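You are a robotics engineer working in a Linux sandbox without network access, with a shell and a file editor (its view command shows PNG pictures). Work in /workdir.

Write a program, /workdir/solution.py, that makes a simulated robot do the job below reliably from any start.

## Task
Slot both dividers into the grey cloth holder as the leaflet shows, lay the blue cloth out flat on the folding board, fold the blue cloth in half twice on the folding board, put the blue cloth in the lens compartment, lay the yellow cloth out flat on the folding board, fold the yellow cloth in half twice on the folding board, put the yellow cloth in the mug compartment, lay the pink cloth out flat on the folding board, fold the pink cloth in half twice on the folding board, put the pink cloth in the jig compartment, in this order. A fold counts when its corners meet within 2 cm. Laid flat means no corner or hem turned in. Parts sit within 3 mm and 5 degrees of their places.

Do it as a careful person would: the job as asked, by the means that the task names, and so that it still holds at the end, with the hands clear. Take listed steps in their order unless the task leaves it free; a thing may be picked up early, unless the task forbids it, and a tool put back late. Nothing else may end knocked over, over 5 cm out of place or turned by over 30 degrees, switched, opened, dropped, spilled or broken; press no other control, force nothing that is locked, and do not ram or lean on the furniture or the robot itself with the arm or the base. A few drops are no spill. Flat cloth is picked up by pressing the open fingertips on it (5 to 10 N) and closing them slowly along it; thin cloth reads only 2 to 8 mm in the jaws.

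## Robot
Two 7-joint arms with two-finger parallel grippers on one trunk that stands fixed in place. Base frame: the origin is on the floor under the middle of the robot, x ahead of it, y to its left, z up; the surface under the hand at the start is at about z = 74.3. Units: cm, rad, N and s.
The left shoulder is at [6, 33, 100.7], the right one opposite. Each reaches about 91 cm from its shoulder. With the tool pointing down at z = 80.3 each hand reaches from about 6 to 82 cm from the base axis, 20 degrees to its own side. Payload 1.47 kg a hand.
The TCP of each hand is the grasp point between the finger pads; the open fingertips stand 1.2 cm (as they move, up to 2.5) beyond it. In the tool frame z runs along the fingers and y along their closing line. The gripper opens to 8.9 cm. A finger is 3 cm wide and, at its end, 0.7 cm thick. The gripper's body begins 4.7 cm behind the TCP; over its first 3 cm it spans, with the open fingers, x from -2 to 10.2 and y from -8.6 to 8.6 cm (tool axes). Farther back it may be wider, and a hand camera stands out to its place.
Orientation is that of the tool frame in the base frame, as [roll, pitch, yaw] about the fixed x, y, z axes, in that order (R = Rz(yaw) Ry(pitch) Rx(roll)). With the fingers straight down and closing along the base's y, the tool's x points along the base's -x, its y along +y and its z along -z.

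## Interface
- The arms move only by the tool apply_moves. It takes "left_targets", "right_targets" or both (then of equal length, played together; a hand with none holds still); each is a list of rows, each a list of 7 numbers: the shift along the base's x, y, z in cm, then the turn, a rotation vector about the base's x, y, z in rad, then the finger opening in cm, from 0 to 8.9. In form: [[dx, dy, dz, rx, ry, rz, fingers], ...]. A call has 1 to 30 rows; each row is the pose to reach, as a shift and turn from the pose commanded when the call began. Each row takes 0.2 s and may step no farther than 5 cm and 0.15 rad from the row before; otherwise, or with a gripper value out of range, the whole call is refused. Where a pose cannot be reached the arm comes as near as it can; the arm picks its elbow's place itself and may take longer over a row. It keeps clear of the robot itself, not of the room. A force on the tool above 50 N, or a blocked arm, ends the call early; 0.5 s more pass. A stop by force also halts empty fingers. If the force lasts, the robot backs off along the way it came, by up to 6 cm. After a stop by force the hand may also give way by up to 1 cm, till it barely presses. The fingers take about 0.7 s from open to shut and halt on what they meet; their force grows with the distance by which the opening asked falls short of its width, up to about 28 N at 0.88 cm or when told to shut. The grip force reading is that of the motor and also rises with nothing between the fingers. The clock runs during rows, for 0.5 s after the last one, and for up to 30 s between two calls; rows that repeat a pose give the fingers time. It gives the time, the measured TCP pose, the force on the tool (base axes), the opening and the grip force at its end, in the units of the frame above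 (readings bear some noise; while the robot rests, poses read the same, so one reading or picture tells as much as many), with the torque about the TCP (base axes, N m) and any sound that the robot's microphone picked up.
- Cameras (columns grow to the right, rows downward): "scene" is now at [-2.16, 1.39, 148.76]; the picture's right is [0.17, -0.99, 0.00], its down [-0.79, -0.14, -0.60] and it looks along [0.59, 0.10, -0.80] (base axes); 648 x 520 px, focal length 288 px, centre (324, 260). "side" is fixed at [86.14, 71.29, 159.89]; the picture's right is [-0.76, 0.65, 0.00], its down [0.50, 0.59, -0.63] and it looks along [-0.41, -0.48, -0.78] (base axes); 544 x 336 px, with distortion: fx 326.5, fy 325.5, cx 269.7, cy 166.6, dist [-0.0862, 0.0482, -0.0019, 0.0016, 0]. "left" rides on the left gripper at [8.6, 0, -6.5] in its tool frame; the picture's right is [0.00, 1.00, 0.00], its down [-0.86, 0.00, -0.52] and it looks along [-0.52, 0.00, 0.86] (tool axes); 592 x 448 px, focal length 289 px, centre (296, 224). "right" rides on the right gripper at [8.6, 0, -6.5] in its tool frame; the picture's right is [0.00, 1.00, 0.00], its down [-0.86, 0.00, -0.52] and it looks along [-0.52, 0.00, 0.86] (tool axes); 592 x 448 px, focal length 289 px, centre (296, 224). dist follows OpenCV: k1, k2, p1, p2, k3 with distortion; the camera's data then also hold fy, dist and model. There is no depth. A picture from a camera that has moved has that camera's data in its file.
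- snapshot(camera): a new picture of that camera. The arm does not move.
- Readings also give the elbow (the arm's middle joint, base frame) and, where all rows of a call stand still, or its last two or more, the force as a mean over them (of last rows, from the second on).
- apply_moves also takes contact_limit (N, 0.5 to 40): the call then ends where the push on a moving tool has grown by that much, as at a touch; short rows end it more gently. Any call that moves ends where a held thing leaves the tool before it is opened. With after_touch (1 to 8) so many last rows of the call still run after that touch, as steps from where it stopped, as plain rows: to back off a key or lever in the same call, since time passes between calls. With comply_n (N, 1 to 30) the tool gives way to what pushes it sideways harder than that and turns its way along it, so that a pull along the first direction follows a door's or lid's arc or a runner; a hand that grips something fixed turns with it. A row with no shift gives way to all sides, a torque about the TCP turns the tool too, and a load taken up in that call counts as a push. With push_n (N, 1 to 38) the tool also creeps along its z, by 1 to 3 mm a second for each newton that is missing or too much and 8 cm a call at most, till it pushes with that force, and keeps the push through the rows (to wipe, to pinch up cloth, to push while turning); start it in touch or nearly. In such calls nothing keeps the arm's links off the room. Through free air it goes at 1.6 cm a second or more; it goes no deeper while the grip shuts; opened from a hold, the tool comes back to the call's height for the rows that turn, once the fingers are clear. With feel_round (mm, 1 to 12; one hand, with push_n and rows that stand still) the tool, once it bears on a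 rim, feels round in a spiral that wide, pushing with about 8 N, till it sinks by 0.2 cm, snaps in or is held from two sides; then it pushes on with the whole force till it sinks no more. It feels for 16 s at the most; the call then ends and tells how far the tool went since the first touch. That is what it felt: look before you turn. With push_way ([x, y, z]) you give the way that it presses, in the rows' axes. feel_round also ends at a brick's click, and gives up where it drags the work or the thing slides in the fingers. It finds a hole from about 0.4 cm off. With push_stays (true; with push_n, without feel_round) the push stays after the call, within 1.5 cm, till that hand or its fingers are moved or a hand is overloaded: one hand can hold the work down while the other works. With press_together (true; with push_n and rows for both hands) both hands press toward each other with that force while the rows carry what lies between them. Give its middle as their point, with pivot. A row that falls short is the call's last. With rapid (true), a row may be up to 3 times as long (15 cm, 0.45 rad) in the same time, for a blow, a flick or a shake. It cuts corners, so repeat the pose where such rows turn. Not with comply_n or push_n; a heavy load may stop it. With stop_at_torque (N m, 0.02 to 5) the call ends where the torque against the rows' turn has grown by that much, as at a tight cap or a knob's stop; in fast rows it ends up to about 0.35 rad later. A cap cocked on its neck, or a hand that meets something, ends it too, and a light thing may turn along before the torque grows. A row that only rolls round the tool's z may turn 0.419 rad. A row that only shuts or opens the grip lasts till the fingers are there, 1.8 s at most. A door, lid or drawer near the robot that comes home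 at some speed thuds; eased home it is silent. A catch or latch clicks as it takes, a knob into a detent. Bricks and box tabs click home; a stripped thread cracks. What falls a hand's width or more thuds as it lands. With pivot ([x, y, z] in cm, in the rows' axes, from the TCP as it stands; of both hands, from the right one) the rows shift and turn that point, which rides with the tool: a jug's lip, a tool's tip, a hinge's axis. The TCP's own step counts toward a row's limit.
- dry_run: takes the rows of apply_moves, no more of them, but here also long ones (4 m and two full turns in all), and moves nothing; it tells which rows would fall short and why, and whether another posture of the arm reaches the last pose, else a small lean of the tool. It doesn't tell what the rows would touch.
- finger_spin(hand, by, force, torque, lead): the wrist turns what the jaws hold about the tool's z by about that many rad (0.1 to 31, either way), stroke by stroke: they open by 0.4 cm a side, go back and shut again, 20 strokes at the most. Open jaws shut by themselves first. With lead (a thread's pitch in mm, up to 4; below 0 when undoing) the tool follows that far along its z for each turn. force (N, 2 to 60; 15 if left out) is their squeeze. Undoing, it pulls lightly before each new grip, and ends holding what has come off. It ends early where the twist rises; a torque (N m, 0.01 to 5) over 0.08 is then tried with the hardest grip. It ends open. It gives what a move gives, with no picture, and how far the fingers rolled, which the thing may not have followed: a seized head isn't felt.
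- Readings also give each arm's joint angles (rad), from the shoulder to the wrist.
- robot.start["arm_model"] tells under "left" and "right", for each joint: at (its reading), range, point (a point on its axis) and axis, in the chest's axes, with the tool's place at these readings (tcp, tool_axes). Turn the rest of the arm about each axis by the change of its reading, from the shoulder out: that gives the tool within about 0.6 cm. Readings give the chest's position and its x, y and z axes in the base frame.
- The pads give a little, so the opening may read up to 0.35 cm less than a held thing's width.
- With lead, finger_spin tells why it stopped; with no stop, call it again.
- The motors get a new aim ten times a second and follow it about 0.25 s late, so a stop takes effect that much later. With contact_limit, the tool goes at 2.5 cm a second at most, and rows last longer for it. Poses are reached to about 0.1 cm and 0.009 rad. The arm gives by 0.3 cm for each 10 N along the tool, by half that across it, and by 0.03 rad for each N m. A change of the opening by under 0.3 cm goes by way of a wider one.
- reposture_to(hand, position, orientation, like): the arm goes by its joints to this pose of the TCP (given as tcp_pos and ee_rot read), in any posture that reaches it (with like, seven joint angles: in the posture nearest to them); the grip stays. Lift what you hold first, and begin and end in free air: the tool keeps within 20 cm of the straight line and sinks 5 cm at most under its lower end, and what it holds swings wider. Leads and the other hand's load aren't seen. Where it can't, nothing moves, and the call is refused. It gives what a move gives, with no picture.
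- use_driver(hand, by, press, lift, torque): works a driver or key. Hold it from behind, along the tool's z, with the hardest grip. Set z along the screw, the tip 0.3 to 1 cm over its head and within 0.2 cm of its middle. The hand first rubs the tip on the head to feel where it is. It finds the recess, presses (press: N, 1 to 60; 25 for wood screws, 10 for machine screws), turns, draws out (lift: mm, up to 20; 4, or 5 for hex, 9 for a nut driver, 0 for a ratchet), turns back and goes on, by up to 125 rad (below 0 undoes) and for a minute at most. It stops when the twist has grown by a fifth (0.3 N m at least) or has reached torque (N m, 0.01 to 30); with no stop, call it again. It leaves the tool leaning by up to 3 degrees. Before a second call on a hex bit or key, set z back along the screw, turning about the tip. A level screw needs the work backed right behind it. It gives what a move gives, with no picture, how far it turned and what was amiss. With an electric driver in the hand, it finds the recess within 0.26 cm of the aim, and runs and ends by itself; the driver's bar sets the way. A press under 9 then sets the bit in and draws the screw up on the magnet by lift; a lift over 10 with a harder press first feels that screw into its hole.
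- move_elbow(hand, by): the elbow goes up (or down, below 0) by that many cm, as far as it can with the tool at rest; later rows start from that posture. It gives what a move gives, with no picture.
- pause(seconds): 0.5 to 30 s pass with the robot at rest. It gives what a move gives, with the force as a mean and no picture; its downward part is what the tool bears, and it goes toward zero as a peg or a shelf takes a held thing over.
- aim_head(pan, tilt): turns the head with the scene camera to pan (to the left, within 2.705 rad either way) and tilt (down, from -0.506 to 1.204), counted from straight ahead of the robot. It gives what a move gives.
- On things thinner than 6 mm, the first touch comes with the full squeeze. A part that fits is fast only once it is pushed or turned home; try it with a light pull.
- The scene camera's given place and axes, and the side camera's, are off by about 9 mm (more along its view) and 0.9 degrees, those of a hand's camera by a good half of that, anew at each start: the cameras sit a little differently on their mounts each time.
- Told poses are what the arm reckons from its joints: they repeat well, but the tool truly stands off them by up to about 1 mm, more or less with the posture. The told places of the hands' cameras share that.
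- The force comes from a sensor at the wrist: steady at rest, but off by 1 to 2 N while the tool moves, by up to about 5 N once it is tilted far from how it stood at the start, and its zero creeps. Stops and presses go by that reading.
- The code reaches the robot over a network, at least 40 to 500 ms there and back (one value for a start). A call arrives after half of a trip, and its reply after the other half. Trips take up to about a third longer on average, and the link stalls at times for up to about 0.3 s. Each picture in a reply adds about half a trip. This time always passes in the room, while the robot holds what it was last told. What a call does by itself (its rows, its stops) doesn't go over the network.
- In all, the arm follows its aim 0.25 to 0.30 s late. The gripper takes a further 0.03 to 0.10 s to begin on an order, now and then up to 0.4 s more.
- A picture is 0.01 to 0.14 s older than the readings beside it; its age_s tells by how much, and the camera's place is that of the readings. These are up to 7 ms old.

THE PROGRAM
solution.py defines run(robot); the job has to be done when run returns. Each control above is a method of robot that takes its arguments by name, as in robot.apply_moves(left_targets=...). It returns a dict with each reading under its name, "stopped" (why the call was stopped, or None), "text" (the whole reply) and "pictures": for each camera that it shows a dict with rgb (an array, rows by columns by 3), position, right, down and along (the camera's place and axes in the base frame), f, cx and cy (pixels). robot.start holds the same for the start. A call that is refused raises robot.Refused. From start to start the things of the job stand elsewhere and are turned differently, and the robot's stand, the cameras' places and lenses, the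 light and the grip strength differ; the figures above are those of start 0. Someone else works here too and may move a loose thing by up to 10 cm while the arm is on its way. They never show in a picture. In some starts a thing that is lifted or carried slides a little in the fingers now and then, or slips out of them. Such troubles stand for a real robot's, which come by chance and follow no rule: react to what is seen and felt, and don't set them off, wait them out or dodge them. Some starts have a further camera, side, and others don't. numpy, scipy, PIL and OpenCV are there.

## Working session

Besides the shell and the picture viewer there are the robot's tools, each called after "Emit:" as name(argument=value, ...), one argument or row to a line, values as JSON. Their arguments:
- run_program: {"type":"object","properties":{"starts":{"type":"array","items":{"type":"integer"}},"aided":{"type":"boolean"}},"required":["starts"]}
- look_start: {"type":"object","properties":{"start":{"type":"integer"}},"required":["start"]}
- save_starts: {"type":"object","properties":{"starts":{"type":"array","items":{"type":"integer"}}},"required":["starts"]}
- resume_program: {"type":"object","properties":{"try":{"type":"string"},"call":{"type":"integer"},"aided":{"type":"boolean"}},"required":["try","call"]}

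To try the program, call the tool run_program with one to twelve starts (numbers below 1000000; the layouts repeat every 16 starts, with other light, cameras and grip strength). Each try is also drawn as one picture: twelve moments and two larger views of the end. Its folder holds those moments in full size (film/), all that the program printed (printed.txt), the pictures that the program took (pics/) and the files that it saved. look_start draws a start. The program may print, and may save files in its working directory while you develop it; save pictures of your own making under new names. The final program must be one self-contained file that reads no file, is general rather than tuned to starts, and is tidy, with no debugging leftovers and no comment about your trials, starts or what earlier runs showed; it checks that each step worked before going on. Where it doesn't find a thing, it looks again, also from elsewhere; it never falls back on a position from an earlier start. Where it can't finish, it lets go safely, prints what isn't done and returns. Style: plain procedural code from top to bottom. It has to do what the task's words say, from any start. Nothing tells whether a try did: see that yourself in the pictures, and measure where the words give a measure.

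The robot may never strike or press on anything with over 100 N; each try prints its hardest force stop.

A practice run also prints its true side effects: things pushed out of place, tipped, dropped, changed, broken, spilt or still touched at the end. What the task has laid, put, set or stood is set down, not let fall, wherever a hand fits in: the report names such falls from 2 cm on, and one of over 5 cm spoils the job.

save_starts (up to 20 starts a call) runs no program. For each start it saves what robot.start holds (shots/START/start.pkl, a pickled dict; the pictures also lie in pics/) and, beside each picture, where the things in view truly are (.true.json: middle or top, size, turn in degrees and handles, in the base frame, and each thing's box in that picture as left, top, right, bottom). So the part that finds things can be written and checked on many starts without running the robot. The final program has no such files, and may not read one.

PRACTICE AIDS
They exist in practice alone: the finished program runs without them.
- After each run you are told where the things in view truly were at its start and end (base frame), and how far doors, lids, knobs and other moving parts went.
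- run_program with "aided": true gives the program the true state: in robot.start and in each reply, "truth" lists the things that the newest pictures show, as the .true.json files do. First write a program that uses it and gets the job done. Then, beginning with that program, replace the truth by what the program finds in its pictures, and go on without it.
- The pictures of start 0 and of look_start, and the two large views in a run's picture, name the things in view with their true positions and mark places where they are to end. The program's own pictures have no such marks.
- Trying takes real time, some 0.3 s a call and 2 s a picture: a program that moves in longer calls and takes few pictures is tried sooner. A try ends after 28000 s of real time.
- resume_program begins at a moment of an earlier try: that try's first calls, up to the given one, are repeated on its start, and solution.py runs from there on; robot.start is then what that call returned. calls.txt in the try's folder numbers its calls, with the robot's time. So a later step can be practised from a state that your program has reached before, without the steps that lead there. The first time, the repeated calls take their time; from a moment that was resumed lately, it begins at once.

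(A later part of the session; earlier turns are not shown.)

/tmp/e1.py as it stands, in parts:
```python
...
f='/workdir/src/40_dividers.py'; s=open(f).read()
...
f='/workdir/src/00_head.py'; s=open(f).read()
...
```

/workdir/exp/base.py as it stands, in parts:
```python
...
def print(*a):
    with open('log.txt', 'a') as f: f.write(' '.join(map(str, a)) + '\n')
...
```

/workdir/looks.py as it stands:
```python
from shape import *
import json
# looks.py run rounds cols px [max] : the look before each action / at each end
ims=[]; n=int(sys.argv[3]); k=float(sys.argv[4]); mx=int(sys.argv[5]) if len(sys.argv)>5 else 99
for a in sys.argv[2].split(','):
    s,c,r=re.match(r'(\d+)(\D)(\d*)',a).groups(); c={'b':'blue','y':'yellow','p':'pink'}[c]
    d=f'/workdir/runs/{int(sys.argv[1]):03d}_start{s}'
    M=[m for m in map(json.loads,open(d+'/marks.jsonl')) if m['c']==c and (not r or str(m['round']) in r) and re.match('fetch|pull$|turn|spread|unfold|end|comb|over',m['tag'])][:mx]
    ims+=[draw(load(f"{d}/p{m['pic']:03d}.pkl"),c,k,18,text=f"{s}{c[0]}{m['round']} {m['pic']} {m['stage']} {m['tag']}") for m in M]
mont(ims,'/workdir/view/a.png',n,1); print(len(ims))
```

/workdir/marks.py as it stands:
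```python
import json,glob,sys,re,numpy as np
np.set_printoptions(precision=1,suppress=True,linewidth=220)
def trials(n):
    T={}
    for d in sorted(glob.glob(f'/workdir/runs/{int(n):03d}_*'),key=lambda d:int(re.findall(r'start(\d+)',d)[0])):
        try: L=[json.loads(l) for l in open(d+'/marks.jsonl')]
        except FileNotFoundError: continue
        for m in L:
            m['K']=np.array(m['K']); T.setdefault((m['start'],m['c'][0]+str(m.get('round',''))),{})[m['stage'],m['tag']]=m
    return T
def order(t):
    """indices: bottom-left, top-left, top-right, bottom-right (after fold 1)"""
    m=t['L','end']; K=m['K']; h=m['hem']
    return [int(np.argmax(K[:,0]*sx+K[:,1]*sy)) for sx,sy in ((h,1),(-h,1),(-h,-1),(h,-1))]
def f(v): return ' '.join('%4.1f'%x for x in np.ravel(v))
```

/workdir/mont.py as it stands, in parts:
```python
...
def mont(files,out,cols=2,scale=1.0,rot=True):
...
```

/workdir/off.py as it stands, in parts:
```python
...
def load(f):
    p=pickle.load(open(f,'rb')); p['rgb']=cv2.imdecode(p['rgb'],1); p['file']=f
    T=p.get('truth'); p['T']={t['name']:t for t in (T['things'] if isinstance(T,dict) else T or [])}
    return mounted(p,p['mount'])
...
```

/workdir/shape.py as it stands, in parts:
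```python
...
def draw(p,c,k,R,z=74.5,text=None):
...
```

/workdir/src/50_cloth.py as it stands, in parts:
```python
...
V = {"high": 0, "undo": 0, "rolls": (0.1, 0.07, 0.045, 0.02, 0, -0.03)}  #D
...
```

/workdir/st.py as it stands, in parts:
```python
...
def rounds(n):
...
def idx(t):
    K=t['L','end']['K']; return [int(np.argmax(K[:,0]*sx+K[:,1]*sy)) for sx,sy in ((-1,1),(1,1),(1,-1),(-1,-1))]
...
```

```bash
cd /workdir; cat zs.py; cat shape.py | head -40; cat pics.py | head -30
```

```text
from off import *
from d9 import rounds,get
D=lambda K:np.linalg.norm((K[:,None]-K[None])[...,:2],axis=2).max()
def samples(runs,stage):
    for name,M in rounds(runs):
        m=get(M,stage,'end'); L=get(M,'L','end')
        if not m or not L: continue
        K=L['K']; i=[int(np.argmax(K[:,0]*sx+K[:,1]*sy)) for sx,sy in ((-1,1),(1,1),(1,-1),(-1,-1))]
        n,s=name.split(':'); d=f"runs/{int(n):03d}_start{m['start']}"
        p=load(f"{d}/p{m['pic']:03d}.pkl")
        if m['c']+' cloth' not in p['T']: continue
        yield name,m['c'],p,np.array(p['T'][m['c']+' cloth']['own_corners'])[i]
def tile(name,c,p,K,half=9.5,k=10):
    mid=np.array(p['T'][c+' cloth']['centre'][:2])
    pts=level_grid(mid-half,mid+half,74.8,k); im=resample(p,p['rgb'].astype(np.float32),pts)[0]; mask=resample(p,cloth_share(p,c),pts)[0]>0.5
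    g=im.mean(axis=2); med=np.median(g[mask])
    im=np.where(mask[...,None],im*(np.clip((g/med-1)*2.5+1,0.35,2)*140/np.maximum(g,1))[...,None],im*0.3+100)
    im=np.clip(im,0,255).astype(np.uint8)
    for q,col in zip(K,((255,0,0),(0,255,0),(255,255,255),(0,0,0))):
        u=(on_level(p,project(p,q),74.8)[:2]-mid+half)*k; cv2.circle(im,tuple(int(x) for x in u.round()),2,col,-1)
    return label(up(im),f"{name} {D(K):.1f}")
if __name__=='__main__':
    S=sorted(samples([int(a) for a in sys.argv[1].split(',')],sys.argv[2]),key=lambda s:-D(s[3]))
    S=[s for s in S if D(s[3])<6]; print(len(S))
    mont([tile(*s) for s in S[int(sys.argv[3]):int(sys.argv[4])]],'view/a.png',8,1)
from off import *
# shape.py dirs tags cols px half
def draw(p,c,k,R,z=74.5,text=None):
    o=cloth_outline(p,c,z)
    cen=on_level(p,np.array([296,160.]),74.3)[:2] if o is None else (o.min(0)+o.max(0))/2
    g=level_grid(cen-R,cen+R-1e-3,z,k); im=up(resample(p,p['rgb'],g)[0]); n=im.shape[0]
    P=lambda q:(np.round((n-1-(np.asarray(q)[...,:2]-(cen-R))*k)[...,::-1]*8)).astype(np.int32)
    t=p['T'].get(c+' cloth')
    if o is not None:
        cv2.polylines(im,[P(o)],True,(255,255,255),1,cv2.LINE_AA,3)
        C=corners_of(o)
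        for e in sorted(edges_of(o),key=lambda e:e['flaw'])[:3]:
            a,b=e['ends']; m=(a+b)/2*0.8+0.2*cen
            cv2.putText(im,f"{e['flaw']:.1f}",tuple(int(v) for v in P(m)//8+[-10,4]),0,0.4,(0,255,0),1)
        for x in C:
            cv2.circle(im,tuple(int(v) for v in P(x['place'])),16,(0,255,255),1,cv2.LINE_AA,3)
            cv2.putText(im,f"{x['flaw']:.1f}",tuple(int(v) for v in P(x['place']*0.8+0.2*cen)//8+[-10,4]),0,0.35,(255,255,255),1)
        label(im,f"{area_of(o)/676:.2f}/{t['lies_open'] if t else ''}",n-5)
    if t:
        for q in t['own_corners']: cv2.circle(im,tuple(int(v) for v in P(on_level(p,project(p,q),z))),16,(0,0,255),-1,cv2.LINE_AA,3)
    return label(im,text or f"{p['file'].split('start')[-1][:-4]} {p['tag']}")
def which(p):
    for c in LABELS:
        if c in p['tag']: return c
    cen=on_level(p,np.array([296,160.]),74.3)
    return min((c for c in LABELS if c+' cloth' in p['T']),key=lambda c:np.linalg.norm(p['T'][c+' cloth']['centre']-cen))
if __name__=='__main__':
    ims=[]; tags=sys.argv[2].split(','); cols=int(sys.argv[3]); k=float(sys.argv[4]); R=float(sys.argv[5])
    for d in sum([runs(n) if n.isdigit() else glob.glob('/workdir/runs/'+n) for n in sys.argv[1].split(',')],[]):
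        for p in loadall(d):
            if p['tag'] and any(re.match(t,p['tag']) for t in tags) and p['camera']!='scene': ims.append(draw(p,which(p),k,R))
    mont(ims,'/workdir/view/a.png',cols,1); print(len(ims))
from off import *
# pics.py run tags cols px_per_cm half
ims=[]; tags=sys.argv[2].split(','); cols=int(sys.argv[3]); k=float(sys.argv[4]); R=float(sys.argv[5])
for d in sum([runs(n) if n.isdigit() else glob.glob('/workdir/runs/'+n) for n in sys.argv[1].split(',')],[]):
    for p in loadall(d):
        if p['tag'] and any(p['tag'].startswith(t) for t in tags) and p['camera']!='scene':
            c=on_level(p,np.array([296,160.]),74.3)
            im=up(resample(p,p['rgb'],level_grid(c[:2]-R,c[:2]+R-1e-3,74.4,k))[0])
            ims.append(label(im,f"{d.split('start')[-1]} p{p['id']} {p['tag']}"))
mont(ims,'/workdir/view/a.png',cols,1); print(len(ims))
```

```bash
cd /workdir; python3 zs.py 50 F2 0 16; cp view/a.png view/b.png; python3 zs.py 50 S 0 16; python3 - <<'E'
import cv2,numpy as np
a,b=cv2.imread('view/b.png'),cv2.imread('view/a.png'); w=max(a.shape[1],b.shape[1])
cv2.imwrite('view/a.png',np.vstack([np.pad(x,((0,0),(0,w-x.shape[1]),(0,0))) for x in (a,b)]))
E
```

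```text
16
7
```

View /workdir/view/a.png

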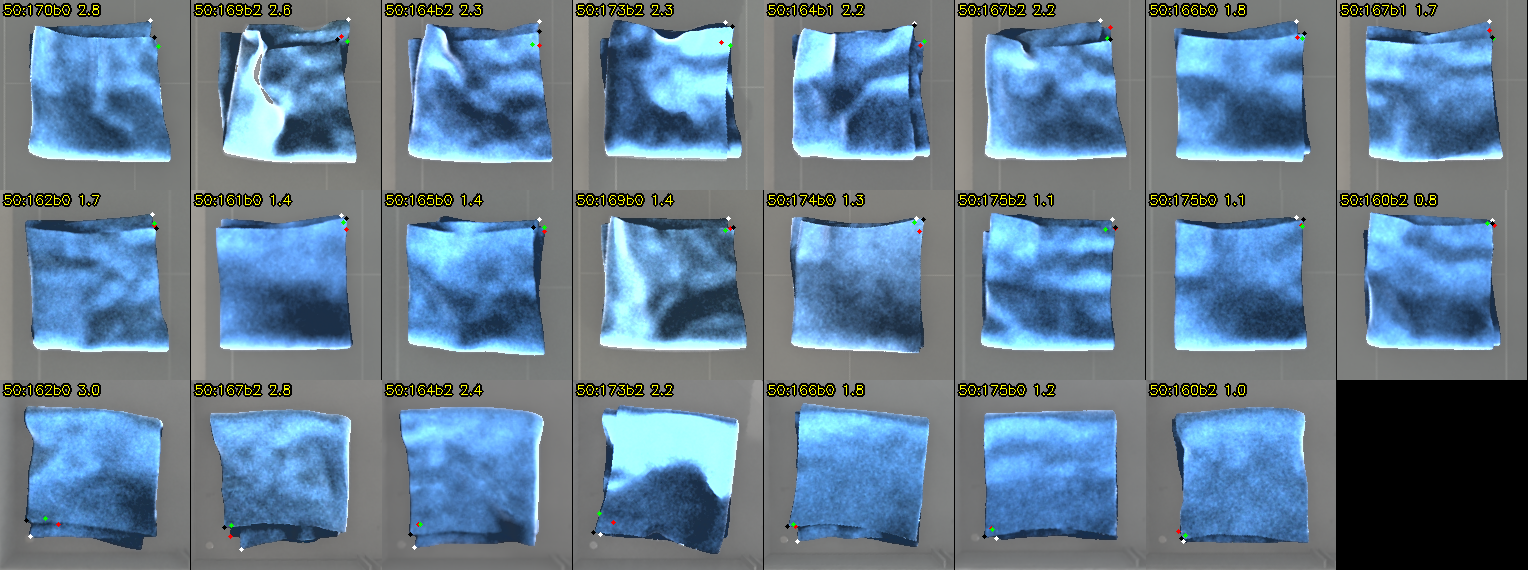

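```bash
cd /workdir; cat > d12.py <<'E'
from st import *
R=[]
for n,creep in ((48,0),(50,.25)):
  for name,L,t in rounds(n):
    if ('F1','end') not in t or ('L','end') not in t: continue
    i=idx(t); e=t['F1','end']['K'][i]; V=t['F1','end']['V']; h=t['F1','held']; Kh=h['K'][i]; k2=t['F1','servo2']['K'][i]
    sl,sr=np.array(V['seen_left']),np.array(V['seen_right']); slack=max(26-np.linalg.norm(sl-sr),0); mid=(sl+sr)[1]/2
    hm=(h['hands']['left'][1]+h['hands']['right'][1])/2
    s=((e[1]-e[0])[1]+(e[2]-e[3])[1])/2
    if abs((e[1]-e[0])[1])>3: continue
    p=t['F1','pinched']; Kp=p['K'][i]; K=t['L','end']['K'][i]
    bl,br=K[1,1]-p['hands']['left'][1],p['hands']['right'][1]-K[2,1]
    fl,fr=np.linalg.norm(Kh[1]-h['hands']['left'][:3]),np.linalg.norm(Kh[2]-h['hands']['right'][:3])
    R.append([s,hm-mid,mid,slack,(k2[0,1]+k2[3,1])/2-mid,k2[0,2]-k2[3,2],(bl-br)/2,(fl-fr)/2, e[1,1]-h['hands']['left'][1], h['hands']['right'][1]-e[2,1], e[0,1]-k2[0,1], k2[3,1]-e[3,1]])
    print(n,name,f(R[-1]))
R=np.array(R); y=R[:,0]-R[:,1]; print('s sd',R[:,0].std(),'s-(hm-mid): mean',y.mean(),'sd',y.std())
for j,nm in enumerate('s corr mid slack seenerr dz bite flap'.split()): print(nm,np.round(np.corrcoef(y,R[:,j])[0,1],2),np.round(np.polyfit(R[:,j],y,1),2))
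print(R.mean(0).round(2),R.std(0).round(2))
E
python3 d12.py | tail -32; cat > d13.py <<'E'
from st import *
for a in sys.argv[1:]:
  n,nm=a.split(':')
  for name,L,t in rounds(n):
    if name.strip()!=nm: continue
    i=idx(t); print(a)
    for m in L:
        if m['stage']=='S' or (m['stage'],m['tag'])==('F2','end'):
            K=m['K'][i]; print('  %-8s p%d'%(m['tag'],m['pic']),'K3',f(K[3]),'|',' |'.join(f(K[j]-K[3]) for j in (0,1,2)),' hand',f(m['hands']['right'][:3]),m['hands']['right'][3])
E
python3 d13.py 50:162b0 48:130p0 50:167b2 48:136y0
```

```text
50 161b0  0.5 -0.0  0.2  0.5 -0.3  1.1  0.1  0.1  5.8  3.8  1.0 -0.5
50 162b0  0.2  0.1  0.3  2.0  0.2  0.0  0.0  0.1  4.9  4.2  0.7  0.7
50 164b0  0.5  0.2  0.1  1.1 -0.1  0.0 -0.2  0.2  3.9  5.4 -0.7  1.1
50 164b1  0.6  0.3 -0.1  1.3 -0.1  0.0 -0.0  0.1  4.7  4.8  0.0  0.6
50 164b2  1.2  0.6 -0.3  1.5 -0.1  0.0 -0.1 -0.2  4.5  4.7 -0.4  0.7
50 165b0  0.8  0.5 -0.2  1.0  0.0  0.0  0.0  0.1  5.0  4.4  0.2  0.2
50 166b0  0.5  0.5 -0.8  0.8 -0.1  0.0  0.1  0.3  5.0  4.7  0.5  0.1
50 167b0  0.5  0.4 -0.8  0.6 -0.1  0.0  0.2  0.1  4.6  5.0 -0.1  0.3
50 167b1 -0.8 -0.1  0.8  1.1 -0.1  0.0 -0.2  0.1  3.5  5.7 -0.1  0.6
50 167b2 -1.0 -0.3  1.3  1.6 -0.0 -0.1  0.0  0.0  3.6  5.9 -0.1  0.8
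50 169b0  0.2  0.3  0.1  0.8  0.3 -1.8 -0.0 -0.1  4.4  5.1 -0.1  1.0
50 169b1  0.4  0.6 -1.5  1.0 -0.2  0.9  0.0  0.2  4.7  4.9  0.6  0.2
50 169b2  0.2  0.7 -1.1  1.1 -0.0  0.1  0.3  0.1  4.2  5.1  0.2  0.0
50 170b0 -0.5  0.2  0.3  1.5  0.2 -1.6 -0.0  0.2  4.3  5.2  0.4  0.4
50 173b0 -0.3  0.6 -1.8  0.6 -0.2  0.6  0.2  0.3  3.9  5.6  0.6  0.1
50 173b2  0.2  0.3 -0.2  0.8 -0.1  0.0  0.0  0.1  3.0  6.1 -1.2  1.5
50 174b0  1.3  0.6 -1.1  1.1  0.1  1.1  0.1  0.3  5.6  3.8  0.5  0.2
50 174b1  0.8  0.8 -0.7  1.1  0.1 -0.3 -0.1  0.1  3.9  4.9 -0.6  0.8
50 174b2  1.5  0.7 -0.8  1.2 -0.0  0.3 -0.0  0.1  4.9  3.7  0.2  0.5
50 175b0  0.2  0.0  0.2  0.5  0.0 -0.2  0.2  0.1  5.1  4.4  0.4  0.1
50 175b1  0.0 -0.3  0.8  1.0 -0.1  0.9  0.0  0.2  5.2  4.1  0.7  0.0
50 175b2  0.5 -0.2  1.2  1.3 -0.0 -0.2  0.0 -0.1  4.8  3.4  0.3  0.1
s sd 0.6280709677224922 s-(hm-mid): mean 0.06715909090909088 sd 0.4989983122207665
s 0.88 [ 0.7 -0.1]
corr 0.19 [0.3 0. ]
mid -0.18 [-0.1  0. ]
slack -0.02 [-0.   0.1]
seenerr -0.22 [-0.8  0.1]
dz 0.34 [0.3 0.1]
bite 0.06 [0.3 0.1]
flap -0.18 [-0.8  0.1]
[ 0.3  0.2 -0.2  0.9 -0.   0.   0.   0.1  4.7  4.6  0.2  0.3] [0.6 0.3 0.8 0.4 0.1 0.6 0.1 0.1 0.7 0.7 0.6 0.5]
50:162b0
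  end      p31 K3  4.3  1.8  1.6 |  0.6 -0.2 -1.4 | 0.7 -0.1 -1.1 | 1.7  0.0 -1.4  hand -5.9  5.6 19.5 8.88
  shoved   p33 K3 -21.1  9.5  1.0 |  0.3 -0.6 -2.4 | 0.0 -0.7 -1.4 | 0.1 -1.8 -1.4  hand -3.1 -36.0 30.0 8.88
  ready    p33 K3 -21.1  9.5  1.0 |  0.3 -0.6 -2.4 | 0.0 -0.7 -1.4 | 0.1 -1.8 -1.4  hand -3.1 -36.0 30.0 8.88
  pinched  p33 K3 -20.5  9.9  4.2 |  2.0 -0.9 -3.3 | 1.2 -0.6 -2.3 | 0.2 -1.6 -0.1  hand -18.1 10.9  0.6 0.48
  up       p33 K3 -10.7 -31.2 23.6 | -0.6 -0.4 -3.7 |-0.2 -0.1 -2.5 |-1.4  0.2 -0.2  hand -9.5 -31.8 19.4 0.44
  held     p33 K3 -10.6 -25.3  5.2 | -0.6 -0.7 -3.7 |-0.2 -0.3 -2.4 |-1.5  0.2 -0.3  hand -9.4 -26.2  1.1 0.48
  pinned   p33 K3 -10.3 -24.6  5.2 | -1.3  0.6 -4.6 |-0.7  0.7 -2.9 |-2.3  0.6 -0.6  hand -9.6 -25.1  0.8 2.59
  out      p33 K3 -10.8 -22.3  3.6 | -0.7 -1.4 -3.4 |-0.3 -0.8 -2.5 |-1.9  0.1 -0.7  hand -9.6 -24.3  5.9 2.59
  pat      p33 K3 -10.9 -21.6  1.0 | -0.6 -2.9 -0.9 | 0.1 -1.5 -0.8 |-1.6 -0.1 -0.6  hand -11.0 -23.7  0.6 0.0
  end      p34 K3 -10.9 -21.6  1.7 | -0.7 -2.9 -1.5 |-0.1 -1.5 -1.5 |-1.8 -0.1 -1.0  hand -10.6 -25.6 19.5 8.88
48:130p0
  end      p94 K3  4.4  2.1  1.2 |  0.0  0.0 -1.1 | 0.2 -0.6 -1.0 | 0.6 -0.4 -0.9  hand -5.9  5.4 19.6 8.9
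  shoved   p95 K3 -21.1  8.4  0.6 |  0.8 -0.2 -1.7 | 0.0 -0.4 -1.3 | 0.1 -0.7 -1.1  hand -3.0 -36.0 30.0 8.9
  ready    p95 K3 -21.1  8.4  0.6 |  0.8 -0.2 -1.7 | 0.0 -0.4 -1.3 | 0.1 -0.7 -1.1  hand -3.0 -36.0 30.0 8.9
  pinched  p96 K3 -19.8  8.3  3.3 |  0.9  0.2 -1.5 | 0.9 -0.1 -2.3 |-0.2 -0.6 -0.3  hand -18.0 10.9  0.7 0.58
  up       p96 K3  5.6 -31.5 22.5 |  0.3 -0.2 -1.7 | 0.1  0.0 -2.4 |-0.4  0.3 -0.1  hand  8.3 -32.0 19.5 0.58
  held     p96 K3  5.7 -25.6  4.1 |  0.3 -0.3 -1.7 | 0.1 -0.2 -2.4 |-0.4  0.2 -0.2  hand  8.3 -26.3  1.1 0.58
  pinned   p97 K3  5.7 -24.4  4.4 |  0.4  0.2 -2.7 | 0.0  0.6 -3.1 |-0.6  0.7 -0.8  hand  8.2 -25.3  0.9 2.62
  out      p98 K3  6.1 -22.6  3.7 | -0.3 -1.2 -2.9 |-0.4 -0.6 -3.5 |-0.8  0.5 -1.9  hand  8.2 -24.5  5.8 2.62
  pat      p98 K3  5.9 -21.5  0.4 |  0.0 -2.7 -0.2 |-0.1 -2.6 -0.2 |-0.5 -0.2 -0.2  hand  6.5 -23.7  0.7 0.0
  end      p99 K3  5.9 -21.4  1.4 |  0.0 -2.7 -1.1 |-0.1 -2.5 -1.2 |-0.5 -0.2 -0.9  hand  6.1 -26.6 19.5 8.9
50:167b2
  end      p75 K3  4.0  2.2  1.4 |  1.4 -0.3 -1.3 | 0.2  0.1 -1.1 | 2.1  0.7 -1.3  hand -2.9 -35.9 30.0 8.79
  shoved   p77 K3 -20.9 -6.0  0.5 |  0.1 -1.4 -1.4 | 0.3 -0.3 -0.6 | 0.9 -2.2 -0.8  hand -3.0 -36.0 30.0 8.79
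  ready    p77 K3 -20.9 -6.0  0.5 |  0.1 -1.4 -1.4 | 0.3 -0.3 -0.6 | 0.9 -2.2 -0.8  hand -3.0 -36.0 30.0 8.79
  pinched  p77 K3 -19.8 -6.3  2.7 |  0.4 -1.1 -0.5 | 0.6 -0.1 -0.7 | 0.9 -2.3 -0.9  hand -18.2 -5.3  0.6 0.43
  up       p77 K3 -10.5 -31.5 22.1 | -0.8  0.1 -0.7 | 0.1  0.0 -0.9 |-2.2 -0.2 -1.3  hand -9.4 -31.9 19.5 0.41
  held     p77 K3 -10.5 -25.6  3.6 | -0.8  0.0 -0.6 | 0.2 -0.1 -0.8 |-2.1 -0.3 -1.2  hand -9.3 -26.2  1.1 0.43
  pinned   p77 K3 -10.7 -24.6  3.3 | -1.1  0.6 -1.7 |-0.1  0.5 -1.7 |-2.5 -0.3 -2.0  hand -9.6 -25.2  0.9 2.55
  out      p77 K3 -10.9 -23.4  1.9 | -1.0 -0.2 -1.7 | 0.1 -0.3 -1.3 |-2.4 -1.3 -1.0  hand -9.6 -24.4  5.9 2.55
  pat      p77 K3 -10.8 -23.2  0.3 | -1.0 -0.3 -0.1 | 0.1 -0.5 -0.1 |-2.3 -1.4 -0.1  hand -11.0 -23.6  0.5 0.0
  end      p78 K3 -10.9 -23.1  0.9 | -1.1 -0.5 -0.7 | 0.1 -0.6 -0.5 |-2.3 -1.6 -0.4  hand -11.3 -28.8 19.5 8.87
48:136y0
  end      p76 K3  5.0 -1.6  0.5 | -0.3  0.3 -0.4 | 0.1  0.1 -0.2 | 0.1  0.3 -0.1  hand -3.1 -35.9 29.9 8.8
  shoved   p77 K3 -21.3 -12.6 -0.3 |  0.5  0.4 -0.6 | 0.2  0.0 -0.4 | 0.4  0.0 -0.1  hand -3.1 -35.9 29.9 8.8
  ready    p77 K3 -21.3 -12.6 -0.3 |  0.5  0.4 -0.6 | 0.2  0.0 -0.4 | 0.4  0.0 -0.1  hand -3.1 -35.9 29.9 8.8
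  pinched  p78 K3 -19.8 -12.2  3.5 |  0.6  0.2 -1.3 | 0.2 -0.2 -0.7 | 0.3 -0.2 -0.6  hand -17.9 -9.6  0.6 0.44
  up       p78 K3 -11.7 -48.7 22.8 |  0.5  0.1 -1.3 | 0.0  0.1 -0.6 |-0.1  0.0 -0.6  hand -8.8 -49.1 19.5 0.44
  held     p78 K3 -11.6 -43.0  4.3 |  0.5  0.0 -1.3 |-0.1  0.1 -0.6 |-0.2  0.0 -0.7  hand -8.8 -43.6  1.1 0.44
  pinned   p79 K3 -11.9 -41.3  4.2 |  0.4  0.4 -1.3 | 0.0  0.3 -0.6 | 0.0  0.0 -0.4  hand -8.9 -42.4  0.8 2.6
  out      p80 K3 -12.3 -39.6  0.9 |  0.7  0.8 -0.7 | 0.0 -0.1 -0.5 |-0.1 -0.3 -0.2  hand -8.9 -41.6  6.0 2.6
  pat      p80 K3 -12.3 -39.6  0.5 |  0.7  0.8 -0.3 | 0.0 -0.1 -0.2 |-0.1 -0.3 -0.1  hand -10.6 -40.9  0.6 0.0
  end      p81 K3 -12.3 -39.6  1.0 |  0.7  0.8 -0.8 |-0.1 -0.1 -0.6 |-0.1 -0.3 -0.3  hand -11.1 -44.2 19.5 8.84
```

```bash
cd /workdir; cat > d14.py <<'E'
from st import *
R=[]
for n in sys.argv[1].split(','):
  for name,L,t in rounds(n):
    if ('F1','end') not in t or ('L','end') not in t: continue
    i=idx(t); h=t['F1','held']['hands']; l,r=h['left'][1],h['right'][1]
    M=[m for m in L if m['stage']=='F1' and re.match('held|pull|end',m['tag'])]
    A=np.array([[m['K'][i][1,1]-l, r-m['K'][i][2,1], m['K'][i][0,1]-l, r-m['K'][i][3,1]] for m in M]); R.append(A)
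    print(n,name,'topL',f(A[:,0]),'topR',f(A[:,1]),'botL',f(A[:,2]),'botR',f(A[:,3]))
R=np.array(R); print(R.mean(0).T.round(1)); print(np.diff(R,axis=1).std(0).T.round(2))
E
python3 d14.py 50
```

```text
50 160b0 topL  1.0  3.6  3.6  3.9  3.8  3.8 topR  1.2  1.2  4.8  4.7  5.9  5.7 botL  4.3  4.1  4.0  4.2  4.1  4.2 botR  5.4  5.4  5.7  5.6  5.8  5.7
50 160b1 topL  0.2  1.5  1.5  1.8  1.6  1.9 topR  0.9  0.9  3.3  3.3  3.4  3.3 botL  5.2  5.2  5.2  5.5  5.4  5.4 botR  4.5  4.4  4.5  4.4  4.5  4.4
50 160b2 topL  1.1  4.7  4.7  5.7  5.6  5.3 topR  1.2  1.2  4.1  4.0  4.2  4.0 botL  4.4  5.2  5.2  5.2  5.2  5.1 botR  4.4  4.4  4.7  4.5  4.6  4.4
50 161b0 topL  1.4  4.8  4.8  6.2  5.9  5.8 topR  1.1  1.2  3.7  3.6  3.8  3.8 botL  5.2  5.7  5.6  5.6  5.4  5.3 botR  4.4  4.4  4.8  4.7  3.9  4.4
50 162b0 topL  1.1  4.1  4.1  4.7  4.7  4.9 topR  1.3  1.3  3.7  3.7  5.1  4.2 botL  4.2  4.6  4.5  4.5  4.4  4.9 botR  4.0  4.0  5.0  5.0  5.3  4.7
50 164b0 topL  1.0  3.7  3.7  4.0  4.0  3.9 topR  1.4  1.3  5.2  5.2  5.9  5.4 botL  3.7  3.8  3.7  3.8  3.8  3.7 botR  6.0  6.2  6.3  6.2  6.3  6.3
50 164b1 topL  1.2  4.4  4.3  5.1  5.0  4.7 topR  1.2  1.3  4.1  4.1  5.2  4.8 botL  4.5  4.7  4.6  4.5  4.4  4.3 botR  5.2  5.2  5.6  5.6  5.8  5.6
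50 164b2 topL  1.1  5.1  5.0  5.1  4.9  4.5 topR  1.4  1.4  4.6  4.5  5.2  4.7 botL  3.8  4.1  3.9  3.7  3.5  3.4 botR  5.4  5.5  5.9  5.9  6.3  6.0
50 165b0 topL  1.2  4.8  4.7  5.1  5.0  5.0 topR  1.2  1.2  3.8  3.8  4.9  4.4 botL  4.2  4.4  4.3  4.5  4.4  4.4 botR  5.3  5.2  5.5  5.4  5.6  5.4
50 166b0 topL  1.3  4.4  4.3  5.4  5.2  5.0 topR  0.9  1.0  4.5  4.4  4.9  4.7 botL  4.6  4.9  4.8  4.9  4.8  4.7 botR  5.3  5.3  5.5  5.4  5.4  5.4
50 167b0 topL  1.3  4.3  4.1  4.9  4.7  4.6 topR  1.2  1.2  5.1  5.0  5.3  5.0 botL  4.6  4.7  4.6  4.5  4.3  4.3 botR  5.4  5.4  5.7  5.6  5.8  5.7
50 167b1 topL  1.2  3.5  3.4  3.5  3.5  3.5 topR  1.1  1.2  4.8  4.7  6.2  5.7 botL  4.7  4.6  4.5  4.5  4.4  4.5 botR  4.7  4.9  5.3  5.2  5.4  5.1
50 167b2 topL  1.2  3.7  3.7  3.7  3.6  3.6 topR  1.2  1.2  4.8  4.7  5.8  5.9 botL  4.7  4.6  4.5  4.5  4.5  4.6 botR  4.6  4.8  5.3  5.2  4.9  5.0
50 169b0 topL  0.7  4.3  4.1  4.8  4.7  4.4 topR  1.5  1.4  5.4  5.4  5.5  5.1 botL  4.2  4.4  4.2  4.4  4.3  4.4 botR  4.7  4.6  5.7  5.6  5.8  5.5
50 169b1 topL  1.1  4.5  4.4  4.9  4.8  4.7 topR  1.2  1.2  4.6  4.6  5.0  4.9 botL  4.2  4.5  4.5  4.5  4.4  4.3 botR  5.3  5.3  5.6  5.5  5.5  5.4
50 169b2 topL  1.0  3.8  3.7  4.7  4.6  4.2 topR  1.7  1.6  5.5  5.3  5.5  5.1 botL  4.2  4.5  4.3  4.5  4.3  4.2 botR  5.7  5.7  5.8  5.7  5.7  5.6
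50 170b0 topL  1.0  3.9  3.7  4.5  4.5  4.3 topR  1.3  1.2  4.7  4.5  5.6  5.2 botL  4.7  4.8  4.6  4.9  4.9  4.9 botR  4.7  4.6  5.4  5.3  5.3  4.9
50 173b0 topL  1.2  3.7  3.6  3.8  3.7  3.9 topR  1.9  1.9  5.7  5.7  6.0  5.6 botL  4.2  4.8  4.7  4.4  4.3  4.5 botR  5.6  5.4  5.6  5.5  5.9  5.6
50 173b2 topL  1.1  3.8  3.8  4.0  3.7  3.0 topR  1.7  1.8  5.7  5.7  6.2  6.1 botL  3.8  3.8  3.8  3.7  3.7  3.4 botR  6.1  6.2  6.6  6.5  6.7  6.8
50 174b0 topL  1.2  4.1  4.0  5.8  5.7  5.6 topR  1.0  0.9  3.8  3.7  4.0  3.8 botL  3.9  4.8  4.6  4.7  4.7  4.5 botR  5.1  5.1  5.4  5.3  5.4  5.3
50 174b1 topL  1.1  4.4  4.3  4.4  4.4  3.9 topR  1.3  1.2  4.6  4.5  5.3  4.9 botL  3.6  3.7  3.6  3.4  3.4  3.2 botR  5.5  5.4  5.6  5.5  6.1  5.9
50 174b2 topL  0.8  5.0  4.9  5.3  5.1  4.9 topR  1.2  1.1  4.6  4.4  3.8  3.7 botL  4.4  4.6  4.5  4.5  4.3  4.1 botR  5.2  5.3  5.7  5.6  5.8  5.8
50 175b0 topL  1.0  4.3  4.2  5.3  5.2  5.1 topR  1.1  1.1  4.6  4.5  4.9  4.4 botL  5.0  5.3  5.2  5.2  5.1  5.2 botR  4.8  4.8  5.1  5.0  5.1  4.9
50 175b1 topL  1.4  5.2  5.1  5.5  5.4  5.2 topR  1.0  1.0  4.8  4.5  4.4  4.1 botL  4.6  5.4  5.3  5.5  5.4  5.3 botR  4.4  4.4  4.7  4.4  4.3  4.3
50 175b2 topL  1.1  4.9  4.8  5.0  5.0  4.8 topR  1.0  1.1  3.5  3.4  3.5  3.4 botL  4.6  5.1  5.0  5.1  5.1  4.9 botR  4.6  4.7  4.6  4.5  4.5  4.4
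[[1.1 4.2 4.1 4.7 4.6 4.4]
 [1.2 1.2 4.6 4.5 5.  4.7]
 [4.4 4.6 4.5 4.6 4.5 4.5]
 [5.1 5.1 5.4 5.3 5.4 5.3]]
[[0.6 0.1 0.5 0.1 0.2]
 [0.1 0.5 0.1 0.5 0.2]
 [0.3 0.1 0.1 0.1 0.2]
 [0.1 0.3 0.1 0.2 0.2]]
```

```bash
cd /workdir; sed -i "s/'fetch|pull\$|turn|spread|unfold|end|comb|over'/'fetch|pull\$|turn|spread|unfold|end|peel'/" looks.py; cat > lk.py <<'E'
from shape import *
import json
# lk.py run start+colour:first:count,... cols px
ims=[]; n=int(sys.argv[3]); k=float(sys.argv[4])
for a in sys.argv[2].split(','):
    s,c,first,cnt=re.match(r'(\d+)(\D):(-?\d+):(\d+)',a).groups(); c={'b':'blue','y':'yellow','p':'pink'}[c]
    d=f'/workdir/runs/{int(sys.argv[1]):03d}_start{s}'
    M=[m for m in map(json.loads,open(d+'/marks.jsonl')) if m['c']==c and re.match('fetch|pull$|turn|spread|unfold|end|peel',m['tag'])][int(first):][:int(cnt)]
    ims+=[draw(load(f"{d}/p{m['pic']:03d}.pkl"),c,k,18,text=f"{s}{c[0]}{m['round']} {m['pic']} {m['stage']} {m['tag']}") for m in M]
mont(ims,'/workdir/view/a.png',n,1); print(len(ims))
E
python3 lk.py 50 170b:5:18,169b:5:8,169b:-7:1,174b:6:9,162b:6:9 9 5.0
```

```text
45
```

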